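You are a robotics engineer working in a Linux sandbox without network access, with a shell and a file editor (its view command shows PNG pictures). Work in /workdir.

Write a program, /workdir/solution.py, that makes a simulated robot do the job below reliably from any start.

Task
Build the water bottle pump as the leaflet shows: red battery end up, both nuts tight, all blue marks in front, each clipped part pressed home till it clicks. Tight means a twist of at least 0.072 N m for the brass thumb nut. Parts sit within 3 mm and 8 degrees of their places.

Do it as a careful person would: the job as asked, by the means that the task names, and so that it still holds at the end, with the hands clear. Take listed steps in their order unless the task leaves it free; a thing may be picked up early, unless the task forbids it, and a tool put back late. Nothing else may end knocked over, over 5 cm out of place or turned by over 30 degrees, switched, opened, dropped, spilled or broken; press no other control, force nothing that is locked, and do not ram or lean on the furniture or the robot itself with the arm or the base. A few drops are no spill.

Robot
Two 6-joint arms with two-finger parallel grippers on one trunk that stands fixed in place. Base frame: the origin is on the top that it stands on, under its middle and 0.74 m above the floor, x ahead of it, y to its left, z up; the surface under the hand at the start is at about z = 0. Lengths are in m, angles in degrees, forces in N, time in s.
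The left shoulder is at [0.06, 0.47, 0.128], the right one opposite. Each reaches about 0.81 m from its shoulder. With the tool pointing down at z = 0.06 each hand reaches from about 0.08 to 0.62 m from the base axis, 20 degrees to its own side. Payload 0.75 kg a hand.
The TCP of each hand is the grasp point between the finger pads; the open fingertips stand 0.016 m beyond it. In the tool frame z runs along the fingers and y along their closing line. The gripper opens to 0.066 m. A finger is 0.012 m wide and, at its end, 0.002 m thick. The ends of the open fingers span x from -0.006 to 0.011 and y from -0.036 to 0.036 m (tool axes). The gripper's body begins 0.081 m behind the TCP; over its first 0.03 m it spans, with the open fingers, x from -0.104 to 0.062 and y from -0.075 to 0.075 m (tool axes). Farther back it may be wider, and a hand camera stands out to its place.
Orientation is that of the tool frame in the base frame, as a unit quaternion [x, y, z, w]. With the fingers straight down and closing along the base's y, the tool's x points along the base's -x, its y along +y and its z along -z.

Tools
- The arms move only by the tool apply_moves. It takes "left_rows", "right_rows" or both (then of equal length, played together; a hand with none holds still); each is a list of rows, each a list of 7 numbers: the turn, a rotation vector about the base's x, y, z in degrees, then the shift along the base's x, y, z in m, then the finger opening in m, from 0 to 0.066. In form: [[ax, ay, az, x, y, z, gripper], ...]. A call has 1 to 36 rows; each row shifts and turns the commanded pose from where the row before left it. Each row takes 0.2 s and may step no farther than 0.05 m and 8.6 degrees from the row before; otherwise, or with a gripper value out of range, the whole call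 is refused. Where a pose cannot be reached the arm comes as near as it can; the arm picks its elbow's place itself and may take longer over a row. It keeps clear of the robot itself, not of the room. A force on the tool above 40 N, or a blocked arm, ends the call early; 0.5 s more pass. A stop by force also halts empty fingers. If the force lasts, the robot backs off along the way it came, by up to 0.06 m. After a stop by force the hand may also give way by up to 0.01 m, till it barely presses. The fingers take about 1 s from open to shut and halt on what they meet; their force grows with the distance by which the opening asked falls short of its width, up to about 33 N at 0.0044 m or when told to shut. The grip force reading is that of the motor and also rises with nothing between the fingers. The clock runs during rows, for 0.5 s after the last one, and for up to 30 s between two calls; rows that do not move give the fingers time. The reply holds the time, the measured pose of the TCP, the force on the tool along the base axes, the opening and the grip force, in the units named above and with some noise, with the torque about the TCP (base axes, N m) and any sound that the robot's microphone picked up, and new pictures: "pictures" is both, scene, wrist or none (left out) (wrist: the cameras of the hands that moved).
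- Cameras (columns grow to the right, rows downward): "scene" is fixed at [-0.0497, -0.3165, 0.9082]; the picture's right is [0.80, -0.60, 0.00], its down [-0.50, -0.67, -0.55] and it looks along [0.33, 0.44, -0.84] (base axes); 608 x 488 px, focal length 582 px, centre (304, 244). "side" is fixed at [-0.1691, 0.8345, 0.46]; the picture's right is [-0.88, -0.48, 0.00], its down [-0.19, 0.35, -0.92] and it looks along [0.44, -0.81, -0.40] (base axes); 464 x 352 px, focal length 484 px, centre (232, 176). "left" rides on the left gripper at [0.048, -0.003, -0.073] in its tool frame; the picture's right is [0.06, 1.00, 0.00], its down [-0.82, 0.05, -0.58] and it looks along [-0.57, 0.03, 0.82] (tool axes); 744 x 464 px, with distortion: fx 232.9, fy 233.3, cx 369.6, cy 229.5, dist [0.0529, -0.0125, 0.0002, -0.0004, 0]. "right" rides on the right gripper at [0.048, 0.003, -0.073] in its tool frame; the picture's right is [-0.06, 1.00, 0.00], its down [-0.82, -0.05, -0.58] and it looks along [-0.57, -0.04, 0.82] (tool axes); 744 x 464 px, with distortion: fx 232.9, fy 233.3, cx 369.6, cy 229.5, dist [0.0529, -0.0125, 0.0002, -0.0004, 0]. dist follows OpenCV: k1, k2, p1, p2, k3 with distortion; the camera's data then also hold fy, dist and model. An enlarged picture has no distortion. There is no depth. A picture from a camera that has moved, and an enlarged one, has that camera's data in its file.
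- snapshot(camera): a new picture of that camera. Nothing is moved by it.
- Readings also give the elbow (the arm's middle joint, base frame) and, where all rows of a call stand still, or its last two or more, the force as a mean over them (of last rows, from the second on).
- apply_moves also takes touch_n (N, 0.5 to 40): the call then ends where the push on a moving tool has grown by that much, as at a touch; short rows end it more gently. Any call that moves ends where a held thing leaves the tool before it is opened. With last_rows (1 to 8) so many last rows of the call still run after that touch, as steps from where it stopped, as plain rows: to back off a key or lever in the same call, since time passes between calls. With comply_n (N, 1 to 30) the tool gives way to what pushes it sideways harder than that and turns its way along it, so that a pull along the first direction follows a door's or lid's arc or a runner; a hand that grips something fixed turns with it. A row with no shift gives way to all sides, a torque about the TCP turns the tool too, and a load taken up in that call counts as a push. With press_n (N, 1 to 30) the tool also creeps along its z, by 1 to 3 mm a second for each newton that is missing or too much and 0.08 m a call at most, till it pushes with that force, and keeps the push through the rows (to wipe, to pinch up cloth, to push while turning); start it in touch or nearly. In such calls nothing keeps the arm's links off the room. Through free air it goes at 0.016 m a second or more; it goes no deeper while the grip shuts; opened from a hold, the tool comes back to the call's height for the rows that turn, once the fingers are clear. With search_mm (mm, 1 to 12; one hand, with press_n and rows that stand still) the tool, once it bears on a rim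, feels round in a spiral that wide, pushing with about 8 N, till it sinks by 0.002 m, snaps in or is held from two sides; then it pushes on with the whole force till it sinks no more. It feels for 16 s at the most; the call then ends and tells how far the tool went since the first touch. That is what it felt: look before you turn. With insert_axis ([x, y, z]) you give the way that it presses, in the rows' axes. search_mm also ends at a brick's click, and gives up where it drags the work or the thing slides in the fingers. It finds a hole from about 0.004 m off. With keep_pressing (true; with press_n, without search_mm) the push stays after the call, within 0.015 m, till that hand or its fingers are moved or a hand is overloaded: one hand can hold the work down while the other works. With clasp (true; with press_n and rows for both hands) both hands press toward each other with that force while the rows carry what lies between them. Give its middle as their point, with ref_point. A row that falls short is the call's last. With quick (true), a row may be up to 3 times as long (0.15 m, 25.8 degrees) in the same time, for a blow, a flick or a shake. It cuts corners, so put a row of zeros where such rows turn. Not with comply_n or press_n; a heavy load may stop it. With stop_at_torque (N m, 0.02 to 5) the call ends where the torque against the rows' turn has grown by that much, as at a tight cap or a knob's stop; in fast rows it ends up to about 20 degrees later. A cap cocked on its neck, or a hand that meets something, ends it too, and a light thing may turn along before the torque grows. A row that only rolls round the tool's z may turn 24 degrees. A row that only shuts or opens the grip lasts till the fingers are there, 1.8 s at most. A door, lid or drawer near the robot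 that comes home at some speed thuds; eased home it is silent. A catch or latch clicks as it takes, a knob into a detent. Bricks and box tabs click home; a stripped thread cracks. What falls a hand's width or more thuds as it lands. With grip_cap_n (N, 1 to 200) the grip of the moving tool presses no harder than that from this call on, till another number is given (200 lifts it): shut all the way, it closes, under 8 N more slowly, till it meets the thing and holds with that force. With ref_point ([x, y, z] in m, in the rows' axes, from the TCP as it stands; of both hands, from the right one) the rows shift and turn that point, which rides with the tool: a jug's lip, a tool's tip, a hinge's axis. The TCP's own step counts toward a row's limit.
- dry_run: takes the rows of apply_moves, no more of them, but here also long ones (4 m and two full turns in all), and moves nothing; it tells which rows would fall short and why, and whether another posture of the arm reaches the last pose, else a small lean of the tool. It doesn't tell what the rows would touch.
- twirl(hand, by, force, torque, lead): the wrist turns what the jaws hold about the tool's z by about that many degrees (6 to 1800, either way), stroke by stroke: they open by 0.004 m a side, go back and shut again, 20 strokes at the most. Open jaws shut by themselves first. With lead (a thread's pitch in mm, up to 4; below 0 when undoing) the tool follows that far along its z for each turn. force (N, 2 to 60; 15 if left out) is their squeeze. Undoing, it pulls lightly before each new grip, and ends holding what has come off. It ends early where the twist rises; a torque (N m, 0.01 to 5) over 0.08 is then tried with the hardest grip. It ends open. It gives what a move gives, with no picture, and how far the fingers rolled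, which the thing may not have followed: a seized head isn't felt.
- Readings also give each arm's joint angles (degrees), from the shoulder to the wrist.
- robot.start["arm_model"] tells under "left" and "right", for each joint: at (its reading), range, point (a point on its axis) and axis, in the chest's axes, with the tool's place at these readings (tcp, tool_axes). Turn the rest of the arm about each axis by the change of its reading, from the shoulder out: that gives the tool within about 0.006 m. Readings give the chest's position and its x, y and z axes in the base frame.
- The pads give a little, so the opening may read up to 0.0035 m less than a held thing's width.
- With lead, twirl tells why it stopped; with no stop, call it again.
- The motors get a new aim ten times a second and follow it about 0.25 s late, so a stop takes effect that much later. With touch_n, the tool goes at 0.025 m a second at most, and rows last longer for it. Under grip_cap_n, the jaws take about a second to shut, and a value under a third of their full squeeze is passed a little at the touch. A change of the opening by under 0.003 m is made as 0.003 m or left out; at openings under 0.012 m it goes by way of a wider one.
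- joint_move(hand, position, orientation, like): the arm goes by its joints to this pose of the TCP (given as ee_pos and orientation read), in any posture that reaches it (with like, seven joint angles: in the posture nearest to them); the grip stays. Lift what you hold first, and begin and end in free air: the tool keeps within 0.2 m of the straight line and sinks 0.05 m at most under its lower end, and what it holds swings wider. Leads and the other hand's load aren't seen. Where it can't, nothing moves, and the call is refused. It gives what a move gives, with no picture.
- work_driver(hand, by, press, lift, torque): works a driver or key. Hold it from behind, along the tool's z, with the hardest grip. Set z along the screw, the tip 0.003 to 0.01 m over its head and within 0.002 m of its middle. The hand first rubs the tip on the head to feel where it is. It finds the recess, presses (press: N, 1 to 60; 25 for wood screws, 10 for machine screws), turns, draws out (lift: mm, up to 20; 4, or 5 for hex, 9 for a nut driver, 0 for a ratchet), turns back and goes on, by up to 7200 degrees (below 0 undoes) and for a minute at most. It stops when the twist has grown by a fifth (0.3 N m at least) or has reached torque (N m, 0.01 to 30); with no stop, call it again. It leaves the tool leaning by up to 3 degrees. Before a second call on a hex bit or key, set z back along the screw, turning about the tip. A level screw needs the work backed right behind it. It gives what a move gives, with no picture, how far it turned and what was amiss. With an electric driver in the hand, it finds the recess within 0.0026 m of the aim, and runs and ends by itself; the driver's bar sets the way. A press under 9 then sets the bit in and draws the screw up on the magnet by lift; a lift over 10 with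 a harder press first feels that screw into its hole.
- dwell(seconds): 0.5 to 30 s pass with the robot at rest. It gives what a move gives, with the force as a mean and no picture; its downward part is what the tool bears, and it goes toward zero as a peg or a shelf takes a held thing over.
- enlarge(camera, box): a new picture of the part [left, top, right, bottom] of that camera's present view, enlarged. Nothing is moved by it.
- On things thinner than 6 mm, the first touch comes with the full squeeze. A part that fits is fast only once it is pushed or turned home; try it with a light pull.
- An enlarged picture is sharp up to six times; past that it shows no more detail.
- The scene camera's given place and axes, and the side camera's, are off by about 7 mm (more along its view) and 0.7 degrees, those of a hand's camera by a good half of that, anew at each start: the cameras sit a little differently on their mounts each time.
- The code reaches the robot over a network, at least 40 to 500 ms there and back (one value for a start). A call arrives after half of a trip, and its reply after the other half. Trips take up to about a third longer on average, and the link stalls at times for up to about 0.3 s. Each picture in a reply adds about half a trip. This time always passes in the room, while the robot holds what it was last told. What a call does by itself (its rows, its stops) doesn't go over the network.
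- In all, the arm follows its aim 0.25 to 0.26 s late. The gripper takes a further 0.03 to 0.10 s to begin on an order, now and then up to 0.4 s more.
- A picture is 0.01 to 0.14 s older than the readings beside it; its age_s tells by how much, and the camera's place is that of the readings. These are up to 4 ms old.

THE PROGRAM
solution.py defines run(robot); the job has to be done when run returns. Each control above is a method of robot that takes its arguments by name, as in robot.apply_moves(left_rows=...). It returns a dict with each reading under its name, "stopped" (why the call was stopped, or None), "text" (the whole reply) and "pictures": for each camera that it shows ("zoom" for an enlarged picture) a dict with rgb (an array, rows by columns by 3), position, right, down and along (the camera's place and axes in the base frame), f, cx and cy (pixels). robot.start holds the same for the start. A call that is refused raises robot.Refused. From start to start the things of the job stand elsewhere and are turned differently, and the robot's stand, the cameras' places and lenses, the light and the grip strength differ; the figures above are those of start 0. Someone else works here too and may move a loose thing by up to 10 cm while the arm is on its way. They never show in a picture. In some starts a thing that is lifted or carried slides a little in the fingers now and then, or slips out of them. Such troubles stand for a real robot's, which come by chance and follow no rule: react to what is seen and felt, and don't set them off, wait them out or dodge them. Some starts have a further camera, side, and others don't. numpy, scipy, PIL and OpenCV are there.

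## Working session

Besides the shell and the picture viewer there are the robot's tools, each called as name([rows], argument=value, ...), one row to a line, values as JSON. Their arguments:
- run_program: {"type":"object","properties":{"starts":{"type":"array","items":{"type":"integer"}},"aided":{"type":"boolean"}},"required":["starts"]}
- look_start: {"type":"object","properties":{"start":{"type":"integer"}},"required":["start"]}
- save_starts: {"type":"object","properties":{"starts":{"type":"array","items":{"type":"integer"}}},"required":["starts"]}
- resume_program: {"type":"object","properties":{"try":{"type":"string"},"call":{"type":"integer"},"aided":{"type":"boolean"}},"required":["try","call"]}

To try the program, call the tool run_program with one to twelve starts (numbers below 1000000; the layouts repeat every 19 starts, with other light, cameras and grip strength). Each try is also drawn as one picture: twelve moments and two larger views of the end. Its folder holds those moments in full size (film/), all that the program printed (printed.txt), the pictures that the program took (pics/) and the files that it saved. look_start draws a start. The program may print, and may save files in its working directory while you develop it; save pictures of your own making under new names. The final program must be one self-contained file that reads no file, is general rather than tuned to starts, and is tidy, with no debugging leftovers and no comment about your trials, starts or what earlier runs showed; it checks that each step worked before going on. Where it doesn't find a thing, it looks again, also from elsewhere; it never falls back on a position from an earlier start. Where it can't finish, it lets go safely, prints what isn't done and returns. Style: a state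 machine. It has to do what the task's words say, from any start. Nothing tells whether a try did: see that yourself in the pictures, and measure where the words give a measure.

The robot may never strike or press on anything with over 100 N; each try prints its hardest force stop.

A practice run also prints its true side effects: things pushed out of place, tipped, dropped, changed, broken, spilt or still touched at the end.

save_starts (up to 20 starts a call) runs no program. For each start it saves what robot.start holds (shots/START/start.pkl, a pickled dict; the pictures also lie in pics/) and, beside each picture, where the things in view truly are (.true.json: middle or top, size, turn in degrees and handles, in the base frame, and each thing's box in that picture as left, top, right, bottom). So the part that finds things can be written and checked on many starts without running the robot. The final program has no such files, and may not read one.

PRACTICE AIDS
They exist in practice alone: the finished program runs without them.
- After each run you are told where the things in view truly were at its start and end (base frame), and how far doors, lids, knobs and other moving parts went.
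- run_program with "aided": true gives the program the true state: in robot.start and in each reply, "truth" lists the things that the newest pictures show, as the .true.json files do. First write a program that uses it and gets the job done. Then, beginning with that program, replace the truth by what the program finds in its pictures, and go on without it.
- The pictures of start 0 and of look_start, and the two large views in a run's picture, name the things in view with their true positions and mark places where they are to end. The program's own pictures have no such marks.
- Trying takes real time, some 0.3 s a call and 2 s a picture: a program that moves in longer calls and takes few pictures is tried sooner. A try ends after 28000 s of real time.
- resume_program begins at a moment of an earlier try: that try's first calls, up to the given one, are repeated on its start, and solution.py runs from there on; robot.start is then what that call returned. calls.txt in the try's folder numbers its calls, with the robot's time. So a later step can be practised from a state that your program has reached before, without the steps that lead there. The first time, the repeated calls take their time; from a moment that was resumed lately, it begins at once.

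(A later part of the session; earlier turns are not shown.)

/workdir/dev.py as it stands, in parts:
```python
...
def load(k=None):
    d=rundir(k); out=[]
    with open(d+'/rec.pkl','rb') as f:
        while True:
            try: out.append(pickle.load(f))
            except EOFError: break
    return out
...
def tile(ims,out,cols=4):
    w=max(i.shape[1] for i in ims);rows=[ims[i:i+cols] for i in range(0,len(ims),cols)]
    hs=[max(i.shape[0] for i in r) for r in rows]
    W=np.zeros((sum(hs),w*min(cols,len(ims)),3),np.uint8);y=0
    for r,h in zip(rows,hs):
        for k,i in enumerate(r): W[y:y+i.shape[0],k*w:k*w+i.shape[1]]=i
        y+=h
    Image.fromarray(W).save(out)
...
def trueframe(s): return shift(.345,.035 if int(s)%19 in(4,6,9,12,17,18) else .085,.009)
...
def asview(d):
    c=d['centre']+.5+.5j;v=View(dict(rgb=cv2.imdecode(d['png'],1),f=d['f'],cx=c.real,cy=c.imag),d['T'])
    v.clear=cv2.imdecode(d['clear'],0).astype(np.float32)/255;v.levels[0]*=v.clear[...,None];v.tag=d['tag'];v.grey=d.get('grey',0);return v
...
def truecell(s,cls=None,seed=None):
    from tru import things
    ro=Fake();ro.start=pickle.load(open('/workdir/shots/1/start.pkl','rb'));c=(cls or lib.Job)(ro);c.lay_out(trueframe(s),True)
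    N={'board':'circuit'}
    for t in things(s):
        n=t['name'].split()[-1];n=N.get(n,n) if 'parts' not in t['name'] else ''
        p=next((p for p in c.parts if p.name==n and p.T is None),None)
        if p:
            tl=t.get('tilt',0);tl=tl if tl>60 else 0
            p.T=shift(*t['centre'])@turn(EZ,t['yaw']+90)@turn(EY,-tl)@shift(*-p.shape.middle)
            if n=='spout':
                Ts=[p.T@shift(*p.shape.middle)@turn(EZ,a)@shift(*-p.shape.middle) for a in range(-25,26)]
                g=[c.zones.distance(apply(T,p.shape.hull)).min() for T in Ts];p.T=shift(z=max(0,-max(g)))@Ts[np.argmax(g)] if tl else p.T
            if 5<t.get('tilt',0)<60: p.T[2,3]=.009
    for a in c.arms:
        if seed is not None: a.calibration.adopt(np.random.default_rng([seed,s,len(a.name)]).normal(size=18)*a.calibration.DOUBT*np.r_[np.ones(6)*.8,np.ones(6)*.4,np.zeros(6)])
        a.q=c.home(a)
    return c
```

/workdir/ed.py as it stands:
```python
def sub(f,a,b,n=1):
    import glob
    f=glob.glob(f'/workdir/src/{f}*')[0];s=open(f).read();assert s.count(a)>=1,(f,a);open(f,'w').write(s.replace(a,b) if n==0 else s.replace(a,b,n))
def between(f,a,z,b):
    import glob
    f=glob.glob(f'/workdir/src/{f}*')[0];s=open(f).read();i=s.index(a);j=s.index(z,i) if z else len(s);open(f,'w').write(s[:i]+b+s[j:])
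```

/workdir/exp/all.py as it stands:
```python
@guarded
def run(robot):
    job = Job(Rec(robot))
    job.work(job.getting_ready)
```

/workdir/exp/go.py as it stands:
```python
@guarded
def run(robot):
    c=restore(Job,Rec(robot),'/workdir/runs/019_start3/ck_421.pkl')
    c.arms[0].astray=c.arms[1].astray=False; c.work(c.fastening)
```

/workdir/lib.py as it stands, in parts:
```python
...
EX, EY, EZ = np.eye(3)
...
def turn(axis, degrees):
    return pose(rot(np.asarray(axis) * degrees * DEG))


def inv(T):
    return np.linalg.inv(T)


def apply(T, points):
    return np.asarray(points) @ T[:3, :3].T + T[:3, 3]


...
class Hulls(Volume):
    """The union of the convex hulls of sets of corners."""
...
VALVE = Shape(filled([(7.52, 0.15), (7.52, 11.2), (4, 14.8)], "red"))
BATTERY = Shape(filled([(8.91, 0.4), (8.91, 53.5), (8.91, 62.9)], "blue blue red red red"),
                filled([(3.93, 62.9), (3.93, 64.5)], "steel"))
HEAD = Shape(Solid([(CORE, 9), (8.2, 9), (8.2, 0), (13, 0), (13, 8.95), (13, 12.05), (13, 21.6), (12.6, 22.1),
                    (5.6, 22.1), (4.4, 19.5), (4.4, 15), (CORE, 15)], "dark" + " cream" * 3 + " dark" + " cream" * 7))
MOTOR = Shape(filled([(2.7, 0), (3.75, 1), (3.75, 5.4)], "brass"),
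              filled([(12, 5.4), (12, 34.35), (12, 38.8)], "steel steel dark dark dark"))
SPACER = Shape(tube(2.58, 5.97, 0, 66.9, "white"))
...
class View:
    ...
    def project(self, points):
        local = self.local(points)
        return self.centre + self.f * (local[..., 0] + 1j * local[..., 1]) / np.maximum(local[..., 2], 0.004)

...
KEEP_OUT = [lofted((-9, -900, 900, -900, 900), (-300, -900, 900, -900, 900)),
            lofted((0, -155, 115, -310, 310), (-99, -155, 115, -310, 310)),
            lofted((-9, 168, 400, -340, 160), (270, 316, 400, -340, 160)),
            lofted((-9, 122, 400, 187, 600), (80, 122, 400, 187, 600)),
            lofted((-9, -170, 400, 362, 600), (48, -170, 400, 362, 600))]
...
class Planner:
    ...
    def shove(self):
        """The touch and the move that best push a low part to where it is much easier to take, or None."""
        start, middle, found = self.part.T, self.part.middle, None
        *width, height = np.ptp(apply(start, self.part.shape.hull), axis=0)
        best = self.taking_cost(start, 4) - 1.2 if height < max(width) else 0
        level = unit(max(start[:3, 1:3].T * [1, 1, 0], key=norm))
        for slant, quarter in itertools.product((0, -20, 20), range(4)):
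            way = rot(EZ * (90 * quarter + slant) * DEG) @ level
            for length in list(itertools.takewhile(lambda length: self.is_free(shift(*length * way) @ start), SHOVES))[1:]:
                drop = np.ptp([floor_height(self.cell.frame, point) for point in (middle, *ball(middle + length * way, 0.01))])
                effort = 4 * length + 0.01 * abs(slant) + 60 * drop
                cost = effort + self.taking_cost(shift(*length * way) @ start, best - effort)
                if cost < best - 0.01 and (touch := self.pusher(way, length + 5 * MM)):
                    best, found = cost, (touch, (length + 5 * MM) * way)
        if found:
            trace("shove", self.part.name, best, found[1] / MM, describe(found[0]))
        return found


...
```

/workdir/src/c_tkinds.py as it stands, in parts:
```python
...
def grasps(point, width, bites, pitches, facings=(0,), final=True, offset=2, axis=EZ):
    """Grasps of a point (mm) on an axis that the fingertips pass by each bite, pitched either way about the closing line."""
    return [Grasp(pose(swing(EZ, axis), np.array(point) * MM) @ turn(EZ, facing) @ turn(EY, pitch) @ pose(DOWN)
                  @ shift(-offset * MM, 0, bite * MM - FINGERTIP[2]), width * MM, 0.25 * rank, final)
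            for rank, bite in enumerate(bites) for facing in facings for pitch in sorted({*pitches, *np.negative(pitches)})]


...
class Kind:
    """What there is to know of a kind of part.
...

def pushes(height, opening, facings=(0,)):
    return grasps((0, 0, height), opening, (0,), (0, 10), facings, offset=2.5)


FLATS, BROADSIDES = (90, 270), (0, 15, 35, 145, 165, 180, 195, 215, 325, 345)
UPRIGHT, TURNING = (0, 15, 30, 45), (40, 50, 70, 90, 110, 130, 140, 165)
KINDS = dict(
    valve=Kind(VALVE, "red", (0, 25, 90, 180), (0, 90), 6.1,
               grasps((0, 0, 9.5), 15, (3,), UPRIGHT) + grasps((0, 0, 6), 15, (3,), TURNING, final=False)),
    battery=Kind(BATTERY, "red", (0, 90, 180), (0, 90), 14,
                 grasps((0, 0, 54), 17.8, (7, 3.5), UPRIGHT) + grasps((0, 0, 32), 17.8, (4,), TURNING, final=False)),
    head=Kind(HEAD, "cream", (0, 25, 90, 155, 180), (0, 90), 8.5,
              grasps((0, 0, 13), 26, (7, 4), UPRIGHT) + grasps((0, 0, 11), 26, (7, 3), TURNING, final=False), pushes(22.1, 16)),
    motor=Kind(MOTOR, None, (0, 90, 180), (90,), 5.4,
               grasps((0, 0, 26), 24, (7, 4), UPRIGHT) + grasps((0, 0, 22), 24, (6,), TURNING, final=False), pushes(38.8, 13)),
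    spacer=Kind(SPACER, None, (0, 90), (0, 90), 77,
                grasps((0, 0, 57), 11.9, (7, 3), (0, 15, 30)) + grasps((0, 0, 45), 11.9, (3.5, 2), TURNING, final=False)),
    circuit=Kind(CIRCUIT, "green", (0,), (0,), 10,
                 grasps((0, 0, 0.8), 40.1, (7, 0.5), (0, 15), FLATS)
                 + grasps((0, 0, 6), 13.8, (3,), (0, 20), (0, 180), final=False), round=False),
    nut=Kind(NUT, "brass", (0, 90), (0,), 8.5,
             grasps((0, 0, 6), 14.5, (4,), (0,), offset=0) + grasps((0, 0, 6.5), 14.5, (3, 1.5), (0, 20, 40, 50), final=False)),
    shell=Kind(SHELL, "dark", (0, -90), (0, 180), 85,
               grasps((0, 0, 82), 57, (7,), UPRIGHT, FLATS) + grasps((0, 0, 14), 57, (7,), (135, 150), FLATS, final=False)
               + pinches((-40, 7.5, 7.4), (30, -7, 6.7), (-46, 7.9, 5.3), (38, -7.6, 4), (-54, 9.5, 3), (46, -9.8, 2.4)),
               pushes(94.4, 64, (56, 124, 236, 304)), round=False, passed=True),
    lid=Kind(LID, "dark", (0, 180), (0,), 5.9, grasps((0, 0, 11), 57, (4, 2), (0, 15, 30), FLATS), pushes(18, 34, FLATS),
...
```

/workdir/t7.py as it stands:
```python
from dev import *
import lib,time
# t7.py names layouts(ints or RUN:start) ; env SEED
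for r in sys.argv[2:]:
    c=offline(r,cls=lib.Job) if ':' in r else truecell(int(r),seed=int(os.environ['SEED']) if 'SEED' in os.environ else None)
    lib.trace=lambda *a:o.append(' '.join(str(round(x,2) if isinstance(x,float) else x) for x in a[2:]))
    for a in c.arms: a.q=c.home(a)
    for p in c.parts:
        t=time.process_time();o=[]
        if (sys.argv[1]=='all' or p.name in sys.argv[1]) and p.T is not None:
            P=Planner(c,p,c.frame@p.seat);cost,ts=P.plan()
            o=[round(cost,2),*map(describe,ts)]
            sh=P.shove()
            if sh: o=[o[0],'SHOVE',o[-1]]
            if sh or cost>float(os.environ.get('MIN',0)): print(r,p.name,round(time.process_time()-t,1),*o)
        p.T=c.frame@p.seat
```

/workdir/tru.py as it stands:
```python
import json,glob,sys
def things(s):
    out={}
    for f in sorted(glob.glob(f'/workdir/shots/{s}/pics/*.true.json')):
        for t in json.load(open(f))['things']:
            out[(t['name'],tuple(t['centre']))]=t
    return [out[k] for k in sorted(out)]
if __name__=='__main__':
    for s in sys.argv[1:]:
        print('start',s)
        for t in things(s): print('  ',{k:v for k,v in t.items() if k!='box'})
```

View /workdir/v/a.png

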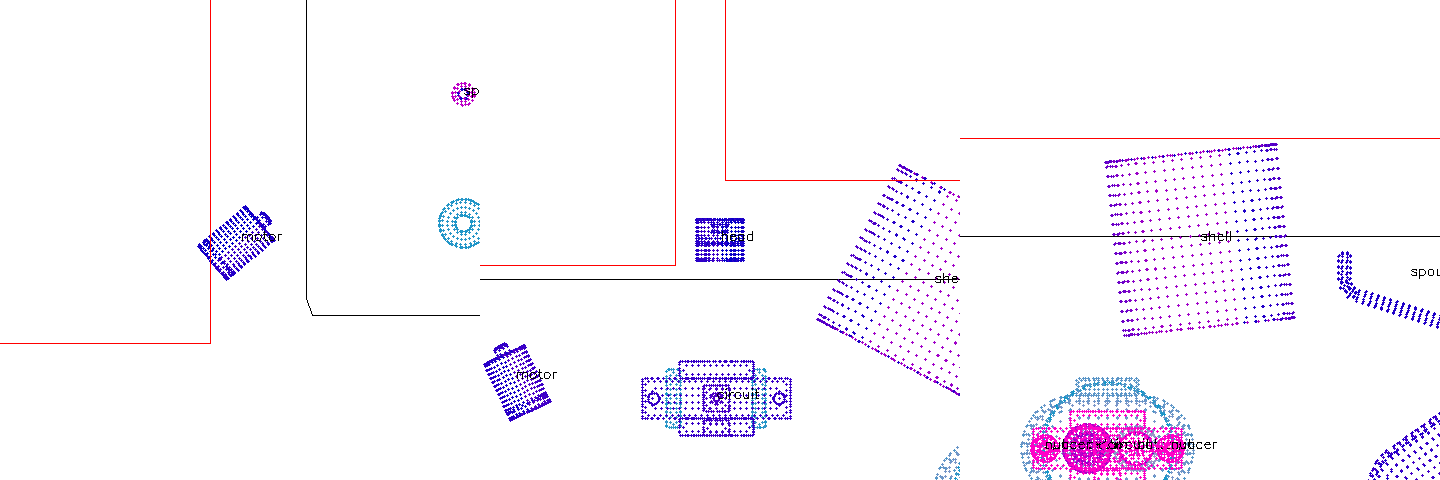

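```bash
cd /workdir && export OMP_NUM_THREADS=1 OPENBLAS_NUM_THREADS=1; python3 - <<'E'
from dev import *
from tru import things
A=pickle.load(open('v/all.pkl','rb'));print(A[0].keys(),A[0]['tag'],A[40]['tag'])
for s in range(19):
    f=trueframe(s)[:3,3]
    print(s,[(t['name'][-5:],((np.array(t['centre'])-f)*1000).round()[:2].tolist()) for t in things(s) if t['name'].split()[-1] in ('towel','t-shirt')],end='; ')
ims=[]
for s,p in ((2,np.array([.23,.43,.01])),(11,np.array([.48,.25,.01]))):
    vs=[d for d in A if d.get('start',d['tag'][0])==s]
    def sc(d):
        l=apply(inv(d['T']),p);px=d['f']*l[:2]/l[2]
        return (abs(px)<[d['centre'].real*.8,d['centre'].imag*.8]).all()*(l[2]>0)*l[2]/d['f']
    vs=sorted([d for d in vs if sc(d)>0],key=sc)[::-1]
    for d in vs[:3]:
        v=asview(d);im=(255*(v.rgb/255.)**.7).astype(np.uint8)
        for z in KEEP_OUT[2:]:
            for q in v.project(apply(trueframe(s),Hulls(z).points)): cv2.circle(im,(int(np.clip(q.real,-9,9999)),int(np.clip(q.imag,-9,9999))),2,(255,255,0),-1)
        ims.append(cv2.resize(im,(500,312)))
tile(ims,'v/a.png',3)
E
```

```text
dict_keys(['tag', 'call', 'T', 'f', 'centre', 'png', 'clear', 'F', 'run']) ('calibrate', 'right', array([ 1.35,  0.38,  0.97, -0.37,  1.43,  0.99]), array([[ 1.  ,  0.03,  0.08,  0.34],
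       [-0.03,  1.  , -0.01,  0.08],
       [-0.08,  0.  ,  1.  ,  0.04],
       [ 0.  ,  0.  ,  0.  ,  1.  ]]), np.float64(0.6515512782802494)) ('part', {'name': 'blue lamp ring', 'centre': [0.327, -0.161, 0.013], 'size': [0.032, 0.03, 0.008], 'yaw': -132.0, 'tilt': 0, 'foot_top_z': [0.009, 0.017]}, array([[ 1.  ,  0.  ,  0.  ,  0.01],
       [-0.  ,  1.  ,  0.  ,  0.  ],
       [ 0.  ,  0.  ,  1.  ,  0.  ],
       [ 0.  ,  0.  ,  0.  ,  1.  ]]), 'right', array([0.62, 0.06, 1.99, 0.32, 0.97, 1.93]))
0 []; 1 []; 2 []; 3 [('shirt', [243.0, 313.0]), ('towel', [-54.0, 447.0])]; 4 []; 5 []; 6 []; 7 []; 8 [('towel', [-54.0, 447.0])]; 9 []; 10 []; 11 []; 12 []; 13 [('towel', [-54.0, 447.0])]; 14 []; 15 []; 16 []; 17 []; 18 []; Traceback (most recent call last):
  File "<stdin>", line 19, in <module>
  File "/workdir/dev.py", line 53, in tile
    w=max(i.shape[1] for i in ims);rows=[ims[i:i+cols] for i in range(0,len(ims),cols)]
ValueError: max() iterable argument is empty
```

```bash
cd /workdir && export OMP_NUM_THREADS=1 OPENBLAS_NUM_THREADS=1; python3 - <<'E'
from dev import *
A=pickle.load(open('v/all.pkl','rb'));print(set(d['run'] for d in A),A[50]['F'][:3,3])
ims=[]
for s,p in ((2,np.array([.23,.43,.01])),(11,np.array([.48,.25,.01]))):
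    vs=[d for d in A if str(d['run']).split(':')[-1].split('start')[-1]==str(s)]
    for d in vs: d['T']=trueframe(s)@inv(d['F'])@d['T'] if False else d['T']
    def sc(d):
        l=apply(inv(d['T']),p);px=d['f']*l[:2]/l[2]
        return (abs(px)<[d['centre'].real*.8,d['centre'].imag*.8]).all()*(l[2]>0)*l[2]/d['f']
    if np.mean([d['T'][0,3] for d in vs])<.15:
        for d in vs: d['T']=trueframe(s)@d['T']
    vs=sorted([d for d in vs if sc(d)>0],key=sc)[::-1]
    for d in vs[:2]+vs[-1:]:
        v=asview(d);im=(255*(v.rgb/255.)**.7).astype(np.uint8)
        for z in KEEP_OUT[2:]:
            for q in v.project(apply(trueframe(s),Hulls(z).points)): cv2.circle(im,(int(np.clip(q.real,-9,9999)),int(np.clip(q.imag,-9,9999))),2,(255,255,0),-1)
        ims.append(cv2.resize(im,(500,312)))
tile(ims,'v/a.png',3)
E
```

```text
{'13:15', '13:2', '13:0', '13:6', '13:13', '13:11'} [0.35 0.09 0.01]
```

View /workdir/v/a.png

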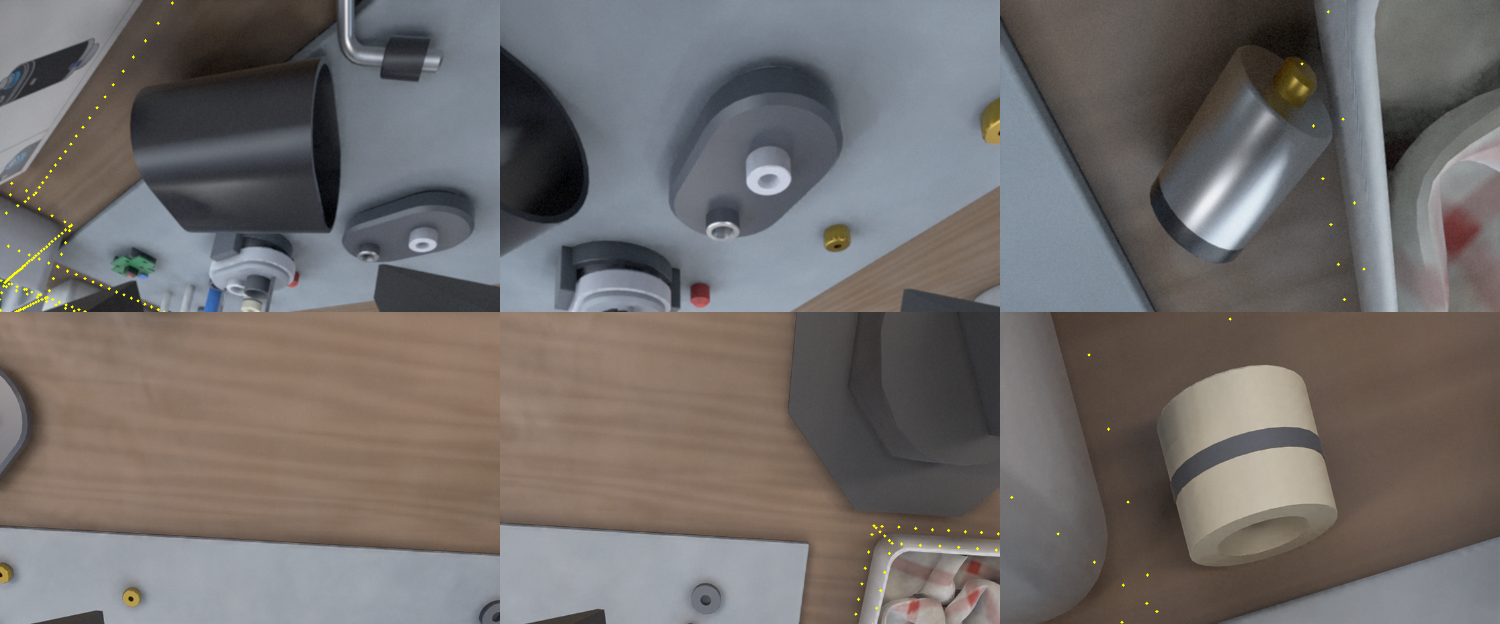

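```bash
cd /workdir && export OMP_NUM_THREADS=1 OPENBLAS_NUM_THREADS=1; python3 - <<'E'
from ed import *
sub('h_',"(0, -20, 20), range(4)","(0, -18, 18, -36, 36), range(4)")
between('c_t',"def pushes(","    circuit=Kind",'''def pushes(height, opening, facings=(0,)):
    return grasps((0, 0, height), opening, (0,), (0, 10), facings, offset=2.5)


def asides(heights, width, bites, ends=None):
    """Grasps for turning a round part over or getting it out of a corner: at each height, or else by its ends."""
    choices = [grasps((0, 0, height), width, bites, TURNING, final=False) for height in heights]
    if ends:
        choices.append(grasps((0, 0, np.mean(ends)), np.ptp(ends), (2, -2), (0,), final=False, axis=EY)
                       + grasps((0, 0, np.mean(ends)), np.ptp(ends), (2, -2), (0,), (180,), final=False, axis=EY))
    return [replace(grasp, cost=grasp.cost + 0.3 * (rank > 0)) for rank, some in enumerate(choices) for grasp in some]


FLATS, BROADSIDES = (90, 270), (0, 15, 35, 145, 165, 180, 195, 215, 325, 345)
UPRIGHT, TURNING = (0, 15, 30, 45), (40, 50, 70, 90, 110, 130, 140, 165)
KINDS = dict(
    valve=Kind(VALVE, "red", (0, 25, 90, 180), (0, 90), 6.1, grasps((0, 0, 9.5), 15, (3,), UPRIGHT) + asides((6,), 15, (3,))),
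    battery=Kind(BATTERY, "red", (0, 90, 180), (0, 90), 14,
                 grasps((0, 0, 54), 17.8, (7, 3.5), UPRIGHT) + asides((32, 16, 48), 17.8, (4,))),
    head=Kind(HEAD, "cream", (0, 25, 90, 155, 180), (0, 90), 8.5,
              grasps((0, 0, 13), 26, (7, 4), UPRIGHT) + asides((11,), 26, (7, 3), (0, 22.1)), pushes(22.1, 16)),
    motor=Kind(MOTOR, None, (0, 90, 180), (90,), 5.4,
               grasps((0, 0, 26), 24, (7, 4), UPRIGHT) + asides((22, 13, 31), 24, (6, 3), (0, 38.8)), pushes(38.8, 13)),
    spacer=Kind(SPACER, None, (0, 90), (0, 90), 77,
                grasps((0, 0, 57), 11.9, (7, 3), (0, 15, 30)) + asides((45, 22), 11.9, (3.5, 2))),
''')
sub('c_t','''(2, -2), (0,), final=False, axis=EY)
                       + grasps((0, 0, np.mean(ends)), np.ptp(ends), (2, -2), (0,), (180,), final=False, axis=EY))''','''(2, -2), (0,), (0, 180), final=False, axis=EY))''')
s=open('dev.py').read()
s=s.replace("turn(EY,-tl)","turn(EY,-tl*(-1 if n=='motor' and 'FLIP' not in os.environ else 1))")
open('dev.py','w').write(s)
E
./mk.sh exp/all.py; python3 t7.py motor 2 | cut -c1-200;FLIP=1 python3 t7.py motor 2 | cut -c1-200;  python3 t7.py head 11 | cut -c1-250; python3 t7.py shell 17 16 10 7 | cut -c1-200; grep -n -A8 "nut=Kind" src/c_tkinds.py | head -3;  grep -n -A3 "ring=Kind" src/c_tkinds.py
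```

```text
2 motor 4.1 4.6 l(23,42 t30@40 x@130 p90 c0.55 o4.5) l(23,13 t0@-170 x@-20 p90 c0.55 o7.0) l(23,13 t45@-20 x@-20 p45 c0.0 o7.0) l(34,10 t45@-90 x@90 p45 c0.0 o3.0)
2 motor 2.4 4.91 l(23,42 t30@40 x@130 p90 c0.55 o2.5) l(24,14 t0@150 x@-120 p90 c0.55 o7.0) l(23,12 t45@60 x@-120 p45 c0.0 o7.0) l(34,10 t45@-90 x@-90 p45 c0.0 o3.0)
11 head 1.7 4.25 l(48,25 t15@90 x@-90 p90 c0.55 o7.0) l(24,11 t0@70 x@70 p90 c0.55 o7.0) l(23,12 t45@-20 x@-20 p45 c0.0 o7.0) l(14,6 t45@-150 x@30 p45 c0.0 o7.0) l(14,5 t0@0 x@150 p0 c0.0 o7.0) l(34,10 t0@0 x@-90 p0 c0.0 o3.0)
17 shell 1.2 inf SHOVE 2.09 [11.43 35.19  0.  ] r(42,-5 t45@90 x@-31 p115 c0 o7.0)
16 shell 2.8 inf SHOVE 1.55 [16.42 71.13  0.  ] r(42,1 t45@90 x@-31 p81 c0 o7.0)
10 shell 8.0 inf SHOVE 0.71 [33.53 15.64  0.  ] r(35,-9 t45@-0 x@-97 p107 c0 o7.0)
7 shell 3.8 inf SHOVE 1.17 [  -7.6  -108.73    0.  ] l(46,19 t30@-90 x@102 p97 c0 o7.0)
82:    nut=Kind(NUT, "brass", (0, 90), (0,), 8.5,
83-             grasps((0, 0, 6), 14.5, (4,), (0,), offset=0) + grasps((0, 0, 6.5), 14.5, (3, 1.5), (0, 20, 40, 50), final=False)),
84-    shell=Kind(SHELL, "dark", (0, -90), (0, 180), 85,
95:    ring=Kind(RING, "sky", (0, 25, 90), (0,), 8.3, grasps((0, 0, 5), 32, (3.5, 1.8), UPRIGHT), pushes(8, 24)),
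96-    key=Kind(KEY, None, (0, 30, 90, 180), (0,), 5.5, grasps((0, 0, 10), 23.5, (3.5, 2), UPRIGHT), pushes(14, 13)))
97-
98-# The leaflet's steps: each part and its seat in the base's frame.
```

```bash
cd /workdir && ls && wc -l src/*.py && cat mk.sh go.sh lg.sh && cat devhead.py && cat exp/all.py
```

```text
__pycache__
bundle.py
det.py
dev.py
devhead.py
ed.py
exp
go.sh
lg.sh
lib.py
mk.sh
mont.py
pics
runs
shots
show.py
solution.py
src
src_ctx4
src_ctx5
start0
t1.py
t10.py
t2.py
t3.py
t4.py
t5.py
t6.py
t7.py
t8.py
t9.py
top.py
tru.py
v
   153 src/a_geom.py
   219 src/b_shapes.py
    47 src/c_parts.py
   115 src/c_tkinds.py
   284 src/d_vision.py
   283 src/e_arm.py
   192 src/f_cell.py
   279 src/g_find.py
   213 src/h_plan.py
   125 src/i_handle.py
   163 src/j_fit.py
   141 src/k_job.py
  2214 total
#!/bin/bash
# mk.sh exp/x.py : library + dev helpers + experiment
cd /workdir; cat src/*.py devhead.py "$@" > solution.py; python3 -m py_compile solution.py; cat src/*.py > lib.py
#!/bin/bash
# go.sh RUN CALL 'python statement' [exp files]
cd /workdir; d=$(python3 -c "from dev import rundir;print(rundir('$1'))")
cat > exp/go.py <<EOF
@guarded
def run(robot):
    c=restore(${CLS:-Job},Rec(robot),'$d/ck_$2.pkl')
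    $3
EOF
shift 3; ./mk.sh "$@" exp/go.py; echo $d; date
#!/bin/bash
# lg.sh RUN [grep -E pattern] [from call] [to call]
cd /workdir; d=$(ls -d runs/$(printf %03d ${1%%:*})_start$( [[ $1 == *:* ]] && echo ${1##*:} || echo '*'))
for x in $d; do echo "== $x"; awk -v a=${3:-0} -v b=${4:-99999} '{n=substr($1,2)+0; if ($1 !~ /^\[/ || (n>=a && n<=b)) print}' $x/log.txt | grep -E "${2:-.}" | sed -E 's/^\[([0-9]+) [0-9]+s cpu[0-9]+\]/\1/; s/, / /g' | cut -c1-${W:-170}; done

# ---- development only ----
import pickle as _pk, time as _tm, sys as _sys
cv2.setNumThreads(1)
_LOG = open('log.txt', 'w', buffering=1)
_NOW = [0, 0]
UNITS = np.array([DEG] * 3 + [MM] * 3)
def log(*a):
    print(f'[{_NOW[0]} {_NOW[1]:.0f}s cpu{_tm.process_time():.0f}]', *[np.round(x, 2).tolist() if isinstance(x, np.ndarray) else round(float(x), 3) if isinstance(x, (float, np.floating)) else x for x in a], file=_LOG)
trace = log
class Rec:
    def __init__(s, robot):
        s._r = robot; s.start = robot.start; s.Refused = robot.Refused
        s._f = open('rec.pkl', 'wb'); s.n = 0; s.spent = {}; s.truth = {}
        s._put('start', {}, robot.start)
    def _put(s, name, kw, r):
        s.last = r
        if "left_ee_pos" in r: s.full = r
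        r = dict(r)
        _NOW[:] = s.n, r.get('time_s', _NOW[1])
        r['pictures'] = {c: dict(p, rgb=None) for c, p in r.get('pictures', {}).items()}
        _pk.dump((name, kw, r), s._f); s._f.flush()
    def __getattr__(s, name):
        f = getattr(s._r, name)
        def call(**kw):
            t = _tm.time()
            r = f(**kw)
            s.n += 1
            c = s.spent.setdefault(name, [0, 0]); c[0] += 1; c[1] = round(c[1] + _tm.time() - t, 2)
            s._put(name, kw, r)
            if r.get('stopped') or 'heard' in r or name not in ('apply_moves', 'enlarge') or len(kw) > 1 and name == 'apply_moves':
                log('   >', name, {k: v for k, v in kw.items() if 'rows' not in k and k not in ('position', 'like', 'orientation')}, r.get('stopped'), [l for l in r['text'].splitlines() if not l.startswith(('left_', 'right_', 'chest', 'time_s'))])
            return r
        return call
_VIEWS = open('views.pkl', 'wb')
def keep(views, *tag):
    _pk.dump(dict(tag=tag, call=_NOW[0], views=[dict(T=v.T, f=v.f, centre=v.centre, grey=v.grey, png=cv2.imencode('.png', v.rgb)[1], clear=cv2.imencode('.png', (v.clear * 255).astype(np.uint8))[1], tag=tag) for v in views]), _VIEWS); _VIEWS.flush()
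_SKIP = ("force", "torque", 'robot', 'arms', 'parts', 'fixtures', 'zones', 'chain', 'calibration', 'part', 'reply', 'q', 'width', 'shape')
def checkpoint(c, name):
    own = lambda o: {k: v for k, v in vars(o).items() if k not in _SKIP and type(v).__module__ in ('builtins', 'numpy') and not callable(v)}
    _pk.dump(dict(reply={k: v for k, v in c.robot.full.items() if k not in ("pictures", "truth")}, cell=own(c), base=c.base.T if c.fixtures else None, parts=[own(p) for p in c.parts], arms=[(dict(own(a), grasp=a.grasp and vars(a.grasp)), own(a.calibration), vars(a.chain), a.part and c.parts.index(a.part)) for a in c.arms]), open(f'ck_{_NOW[0]}.pkl', 'wb'))
    return ''
def restore(cls, robot, path):
    d = _pk.load(open(path, 'rb'))
    s0 = _pk.load(open('/workdir/shots/1/start.pkl', 'rb'))
    robot.start = {**s0, **robot.start, 'arm_model': s0['arm_model'], 'pictures': s0['pictures']}
    robot.n = _NOW[0] = int(path.split('_')[-1][:-4])
    c = cls(robot); vars(c).update(d['cell']); c.lay_out(c.frame, True)
    if d.get('base') is not None: c.base.T = d['base']
    for p, v in zip(c.parts, d['parts']): vars(p).update(v, seat=p.seat)
    for a, (v, w, ch, i) in zip(c.arms, d['arms']):
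        vars(a).update(v); vars(a.calibration).update(w); vars(a.chain).update(ch); a.grasp = a.grasp and Grasp(**a.grasp); a.note(robot.start); a.part = None if i is None else c.parts[i]
    return c
def guarded(f):
    def g(robot):
        import traceback
        try: f(robot)
        except Exception as e:
            log(traceback.format_exc()); print('EXC', repr(e)[:150])
    return g
def describe(t):
    if t is None: return 'held'
    z = t.tool[:3, 2]; x = t.tool[:3, 0]
    return f"{t.arm.name[0]}({t.tool[0,3]*100:.0f},{t.tool[1,3]*100:.0f} t{angle(z,-EZ)/DEG:.0f}@{np.arctan2(z[1],z[0])/DEG:.0f} x@{np.arctan2(x[1],x[0])/DEG:.0f} p{angle(t.grasp.T[:3,2],-EZ)/DEG:.0f} c{t.grasp.cost} o{(t.opening-t.grasp.width)*500:.1f})"
@guarded
def run(robot):
    job = Job(Rec(robot))
    job.work(job.getting_ready)
```

```bash
cd /workdir && cat src/k_job.py src/j_fit.py
```

```text
# ---------------------------------------------------------------------------
# The job as a state machine: each state does its work and returns the next state
# ---------------------------------------------------------------------------

class Job(Fitter):
    PATIENCE = 8

    def __init__(self, robot):
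        super().__init__(robot)
        self.setbacks, self.last_seen = 0, None

    @property
    def part(self):
        """The part that the leaflet asks for next."""
        return next((part for part in self.parts if not part.fitted), None)

    @property
    def holder(self):
        return next((arm for arm in self.arms if arm.part), None)

    def plan(self, planner):
        cost, touches = planner.plan()
        trace("plan", self.part.name, cost, *map(describe, touches))
        if not touches:
            raise Trouble(f"there is no way to bring the {self.part.name} to its seat")
        return touches

    def planner(self):
        return Planner(self, self.part, self.seat(self.part))

    def getting_ready(self):
        picture = self.robot.snapshot(camera="scene")["pictures"]["scene"]
        T = board_guesses(View(picture, camera_pose(picture)))[0].T
        self.lay_out(pose(rot(EZ * rotvec(T)[2]), [*T[:2, 3], BOARD_TOP]), surveyed=False)
        for arm in self.arms[::-1]:
            self.park(self.other(arm))
            self.calibrate(arm)
        return self.surveying

    def surveying(self):
        self.survey()
        self.last_seen = self.frame[:3, 3]
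        return self.locating

    def locating(self):
        if self.part.T is None:
            self.search(self.part, self.last_seen)
        self.inspect(self.part)
        return self.taking

    def taking(self):
        if shove := self.planner().shove():
            self.shove(self.part, *shove)
            self.setbacks += 1
            return self.locating
        self.take(self.part, self.plan(self.planner())[0])
        return self.carrying

    def carrying(self):
        _, touch, *later = self.plan(self.planner())
        if touch.at_seat:
            self.insert(touch)
            return self.releasing
        self.setbacks += 0.5
        if touch.in_air:
            self.hand_over(touch, later[0])
            return self.carrying
        self.put_down(touch)
        return self.locating

    def releasing(self):
        arm, part = self.holder, self.part
        if part.kind.pushes:
            part.secured = self.press(arm, arm.T, GRIP_PUSHES)
        self.let_go(arm, float(np.clip(arm.width + 7 * MM, 0.013, WIDE_OPEN)))
        return self.checking

    def checking(self):
        part = self.part
        if not self.examine(part) and not part.secured:
            self.setbacks += 1
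            return self.locating
        if part.name == "nut":
            return self.screwing
        return self.clipping if part.kind.pushes and not part.secured else self.going_on

    def screwing(self):
        if not self.screw_down(self.part):
            raise Trouble("the nut does not get tight")
        return self.going_on

    def clipping(self):
        if not self.push_home(self.part):
            trace("NO CLICK", self.part.name)
        return self.going_on

    def going_on(self):
        part = self.part
        part.T, part.fitted = self.seat(part), True
        self.setbacks, self.last_seen = 0, self.frame[:3, 3]
        return self.locating if self.part else self.finishing

    def finishing(self):
        for arm in self.arms:
            self.park(arm)

    def recovering(self):
        """Get the hands clear, see whether they still hold what they should, and go on from there."""
        if self.last_seen is None:
            return self.getting_ready
        for arm in sorted(self.arms, key=lambda arm: bool(arm.part)):
            arm.wait(1.2 if arm.part else 0.5)
            if arm.part and arm.width < 0.5 * MM:
                self.last_seen, arm.part.T, arm.part = arm.load.middle, None, None
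            if self.obstacles(arm=arm).arm_gap(arm, arm.q) < 8 * MM:
                arm.trim *= 0
                arm.relax()
                self.back_off(arm, EZ if arm.part else -arm.T[:3, 2], 0.02)
        if self.holder:
            self.measure_hold(self.holder)
            return self.carrying
        if not self.part:
            return self.finishing
        place = self.last_seen if self.part.T is None else self.part.middle
        over_seat = norm((place - self.seat(self.part)[:3, 3])[:2]) < 0.045 and place[2] > 0.05
        return self.checking if over_seat else self.locating

    def giving_up(self):
        """Lay down what is held and take the hands away."""
        return self.finishing

    def work(self, state):
        while state and self.setbacks < self.PATIENCE:
            try:
                trace("STATE", state.__name__, self.part and self.part.name, checkpoint(self, state.__name__))
                state = state()
            except (Trouble, self.robot.Refused) as trouble:
                trace("TROUBLE", trouble)
                self.setbacks, state = self.setbacks + 1, self.recovering


# ---------------------------------------------------------------------------
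# Fitting: putting a part into its seat, clipping it in or screwing it down
# ---------------------------------------------------------------------------

PROBES = [np.zeros(3)] * 2 + [rot(EZ * 2.4 * k) @ EX * (1 + 0.1 * k) * MM for k in range(7)]
THREAD, STROKE = 4.2 * MM, 336 * DEG
TIGHT, SEATING_TORQUE, IDLE_TORQUE = 0.072, 0.1, 0.1
GRIP_PUSHES, FIRM_PUSHES = (6, 11, 16), (8, 14, 20, 25, 30, 34)


class Fitter(Handler):
    def seat(self, part):
        return self.base.T @ part.seat

    def pump_views(self, arm, body):
        """Views of the pump together with a body on or over it."""
        low, high = apply(self.base.T, BASE.low[2] * EZ), apply(body.T, body.shape.high * EZ)
        target = (low + high) / 2
        return self.close_ups(arm, body, target, np.hypot(norm(high - low) / 2, 0.05), steep=False)

    def measure_pump(self, views, part, screens):
        """Find where the base has got to in its nest, by itself and by the parts that are clipped to it."""
        fitted = [other for other in self.parts if other.fitted]
        firm = [self.base, *(other for other in fitted if other.kind.pushes)]
        level = self.base.T @ shift(z=part.seat[2, 3] + (self.frame - self.base.T)[2, 3])
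        fit = fit_bodies(views, firm, level, spread_of([0.1, 0.1, 1], [1, 1, 0.15]), 3 * MM,
                         [body for body in screens if body not in firm])
        trace("pump", fit.score, fit.count, twist_between(level, fit.T) / UNITS, twist_between(self.frame, self.base.T) / UNITS)
        if fit.score < 0.25:
            raise Trouble("the pump is not where it should be")
        self.base.T = pose(rot(EZ * rotvec(fit.T)[2]), fit.T[:3, 3]) @ shift(z=-part.seat[2, 3])
        for other in fitted:
            other.T = self.seat(other)
        keep(views, "pump", part.name, self.base.T)

    def gauge(self, arm):
        """Measure the pump and the part that an arm holds over it, with the help of the other hand's camera."""
        part, watcher = arm.part, self.other(arm)
        self.measure_hold(arm)
        views, screens = self.pump_views(watcher, arm.load), self.screens(watcher, [])
        own = arm.view(ball(arm.load.middle, part.shape.radius + 5 * MM))
        self.measure_pump(views, part, [arm.load, *screens])
        fit = fit_part([*views, own], part.shape, arm.load.T, spread_of(1.5, 1), 2 * MM, screens, guesses=6)
        trace("gauge", part.name, fit.score, fit.count, twist_between(arm.load.T, fit.T) / UNITS)
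        keep([*views, own], "gauge", part.name, fit.T)
        arm.hold = inv(arm.T) @ fit.T

    def line_up(self, arm, seat, height):
        """Bring the held part exactly over a pose, a little above the height where it would first touch."""
        goal, point = seat @ inv(arm.hold), arm.hold[:3, 3]
        for _ in range(4):
            arm.approach(goal, -EZ, height + np.array([9, 6, 3]), point)
            if norm((arm.load.T - seat)[:2, 3]) < 0.8 * MM:
                break

    def insert(self, touch):
        """Put the held part into its seat; where it catches, lift it and try again a little aside."""
        arm, part = touch.arm, touch.arm.part
        entry, spin = part.kind.entry, inv(self.seat(part)) @ touch.T
        bottom = 3 * MM + THREAD * (part.name == "nut") * 0.85
        self.close_in(arm, touch.tool, -EZ, (entry + 18) * MM, (entry + 12) * MM)
        height = entry * MM
        for attempt, probe in enumerate(PROBES):
            if attempt in (0, 2, 6) and height > (entry - 4) * MM:
                if attempt:
                    arm.slide(0.012 * EZ, free=False)
                self.gauge(arm)
            seat = shift(*probe) @ self.seat(part) @ spin
            self.line_up(arm, seat, min(height / MM, entry))
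            arm.heard = ""
            height = self.sink(arm, arm.hold[:3, 3], seat[:3, 3])
            trace("sunk", part.name, attempt, height / MM)
            if height < bottom or arm.clicked:
                return
        self.back_off(arm, EZ, (entry + 15) * MM - height)
        raise Trouble(f"the {part.name} does not go into its seat")

    def press(self, arm, T, forces):
        """Push harder and harder till a clip is heard; tell whether it was."""
        for force in forces:
            if not arm.clicked:
                arm.bear_down(T, force)
                trace("  press", force, (apply(arm.T, FINGERTIP) - apply(T, FINGERTIP)) / MM, arm.force, arm.heard)
        arm.relax()
        return arm.clicked

    def reach_for(self, part, choices, margin, height):
        """Bring the better placed hand to a height over a seated part, as in one of some grasps; tell arm and pose."""
        spins = SPINS if part.kind.round else SPINS[:1]
        tools = np.array([self.seat(part) @ spin @ grasp.T for spin in spins for grasp in choices])
        obstacles, opening = self.obstacles([part]), choices[0].width + 2 * margin
        crowding = [np.exp(-obstacles.hand_gap(T, opening, 3 * MM) / MM) for T in tools]
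        costs = {arm: posture_costs(arm, tools) + 5 * tilts(tools) ** 2 + crowding for arm in self.arms}
        arm = min(self.arms, key=lambda arm: costs[arm].min())
        tool, arm.opening = tools[costs[arm].argmin()], opening
        self.close_in(arm, tool, -EZ, 0.028, 0.02)
        arm.approach(tool, -EZ, np.linspace(14, height / MM, 3))
        return arm, tool

    def push_home(self, part):
        """Press a part into its clip with the fingertips."""
        arm, tool = self.reach_for(part, part.kind.pushes, 0, 5 * MM)
        arm.heard = ""
        self.sink(arm, FINGERTIP, apply(tool, FINGERTIP))
        clicked = self.press(arm, tool, FIRM_PUSHES)
        self.back_off(arm, EZ, 0.02)
        return clicked

    def screw_down(self, part):
        """Turn a nut stroke by stroke till it stops the wrist, and then tighten it; tell whether it is tight."""
        arm, tool = self.reach_for(part, part.kind.grasps[:1], 3.5 * MM, 2 * MM)
        opening, point, idle, seated, tight = arm.opening, FINGERTIP * EZ, [], False, False
        for _ in range(14):
            arm.roll_to(min(arm.q[5], 0) if seated else -STROKE / 2)
            for _ in range(3):
                miss = apply(tool, point) + 2 * MM * EZ - apply(arm.T, point)
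                trace("  centre", -miss / MM, tilts(arm.T) * 45)
                if norm(miss * [1, 1, 0.8]) < 1.5 * MM:
                    break
                arm.slide(0.7 * miss, point=point)
            start = arm.q[5]
            arm.grip(0, wait=seated)
            try:
                if seated:
                    seated, tight = False, self.tighten(arm, np.median(idle or [IDLE_TORQUE]))
                else:
                    arm.roll_to(STROKE / 2, stop_at_torque=SEATING_TORQUE)
                    idle.append(arm.torque[2])
            except Stopped:
                seated = True
            trace("  stroke", (arm.q[5] - start) / DEG, (apply(arm.T, point) - apply(tool, point)) / MM, arm.force, arm.torque, arm.width / MM, arm.heard)
            gripped = arm.width > 9 * MM
            arm.grip(opening, wait=tight or not gripped)
            if tight or not gripped:
                break
        self.back_off(arm, EZ, 0.025)
        return tight and gripped

    def tighten(self, arm, idle):
        """Roll on in small steps till the twist is well over what is asked; a stop on torque would spring back and undo it."""
        for _ in range(24):
            arm.roll_to(arm.aim[5] + 3.5 * DEG)
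            trace("  tighten", arm.q[5] / DEG, arm.torque[2], idle, arm.width / MM)
            if arm.torque[2] - idle > 1.8 * TIGHT:
                return True
        return False

    def examine(self, part):
        """Look how a part sits in the pump; tell whether it is in its seat, but for what fastening it will make up."""
        arm, body = self.arms[1], Body(part.shape, self.seat(part))
        views, screens = self.pump_views(arm, body), self.screens(arm, [part])
        self.measure_pump(views, part, [body, *screens])
        fit = fit_part(views, part.shape, shift(z=THREAD * (part.name == "nut")) @ self.seat(part), spread_of(3, [1.5, 1.5, 3]),
                       5 * MM, screens, guesses=4)
        offset = twist_between(self.seat(part), fit.T)
        trace("RESULT", part.name, fit.score, offset / UNITS)
        keep(views, "result", part.name, fit.T)
        if fit.score < 0.2:
            return False
        part.T = fit.T
        return norm(offset[3:5]) < 3 * MM and offset[5] < (8 if part.name == "nut" or part.kind.pushes else 2.5) * MM
```

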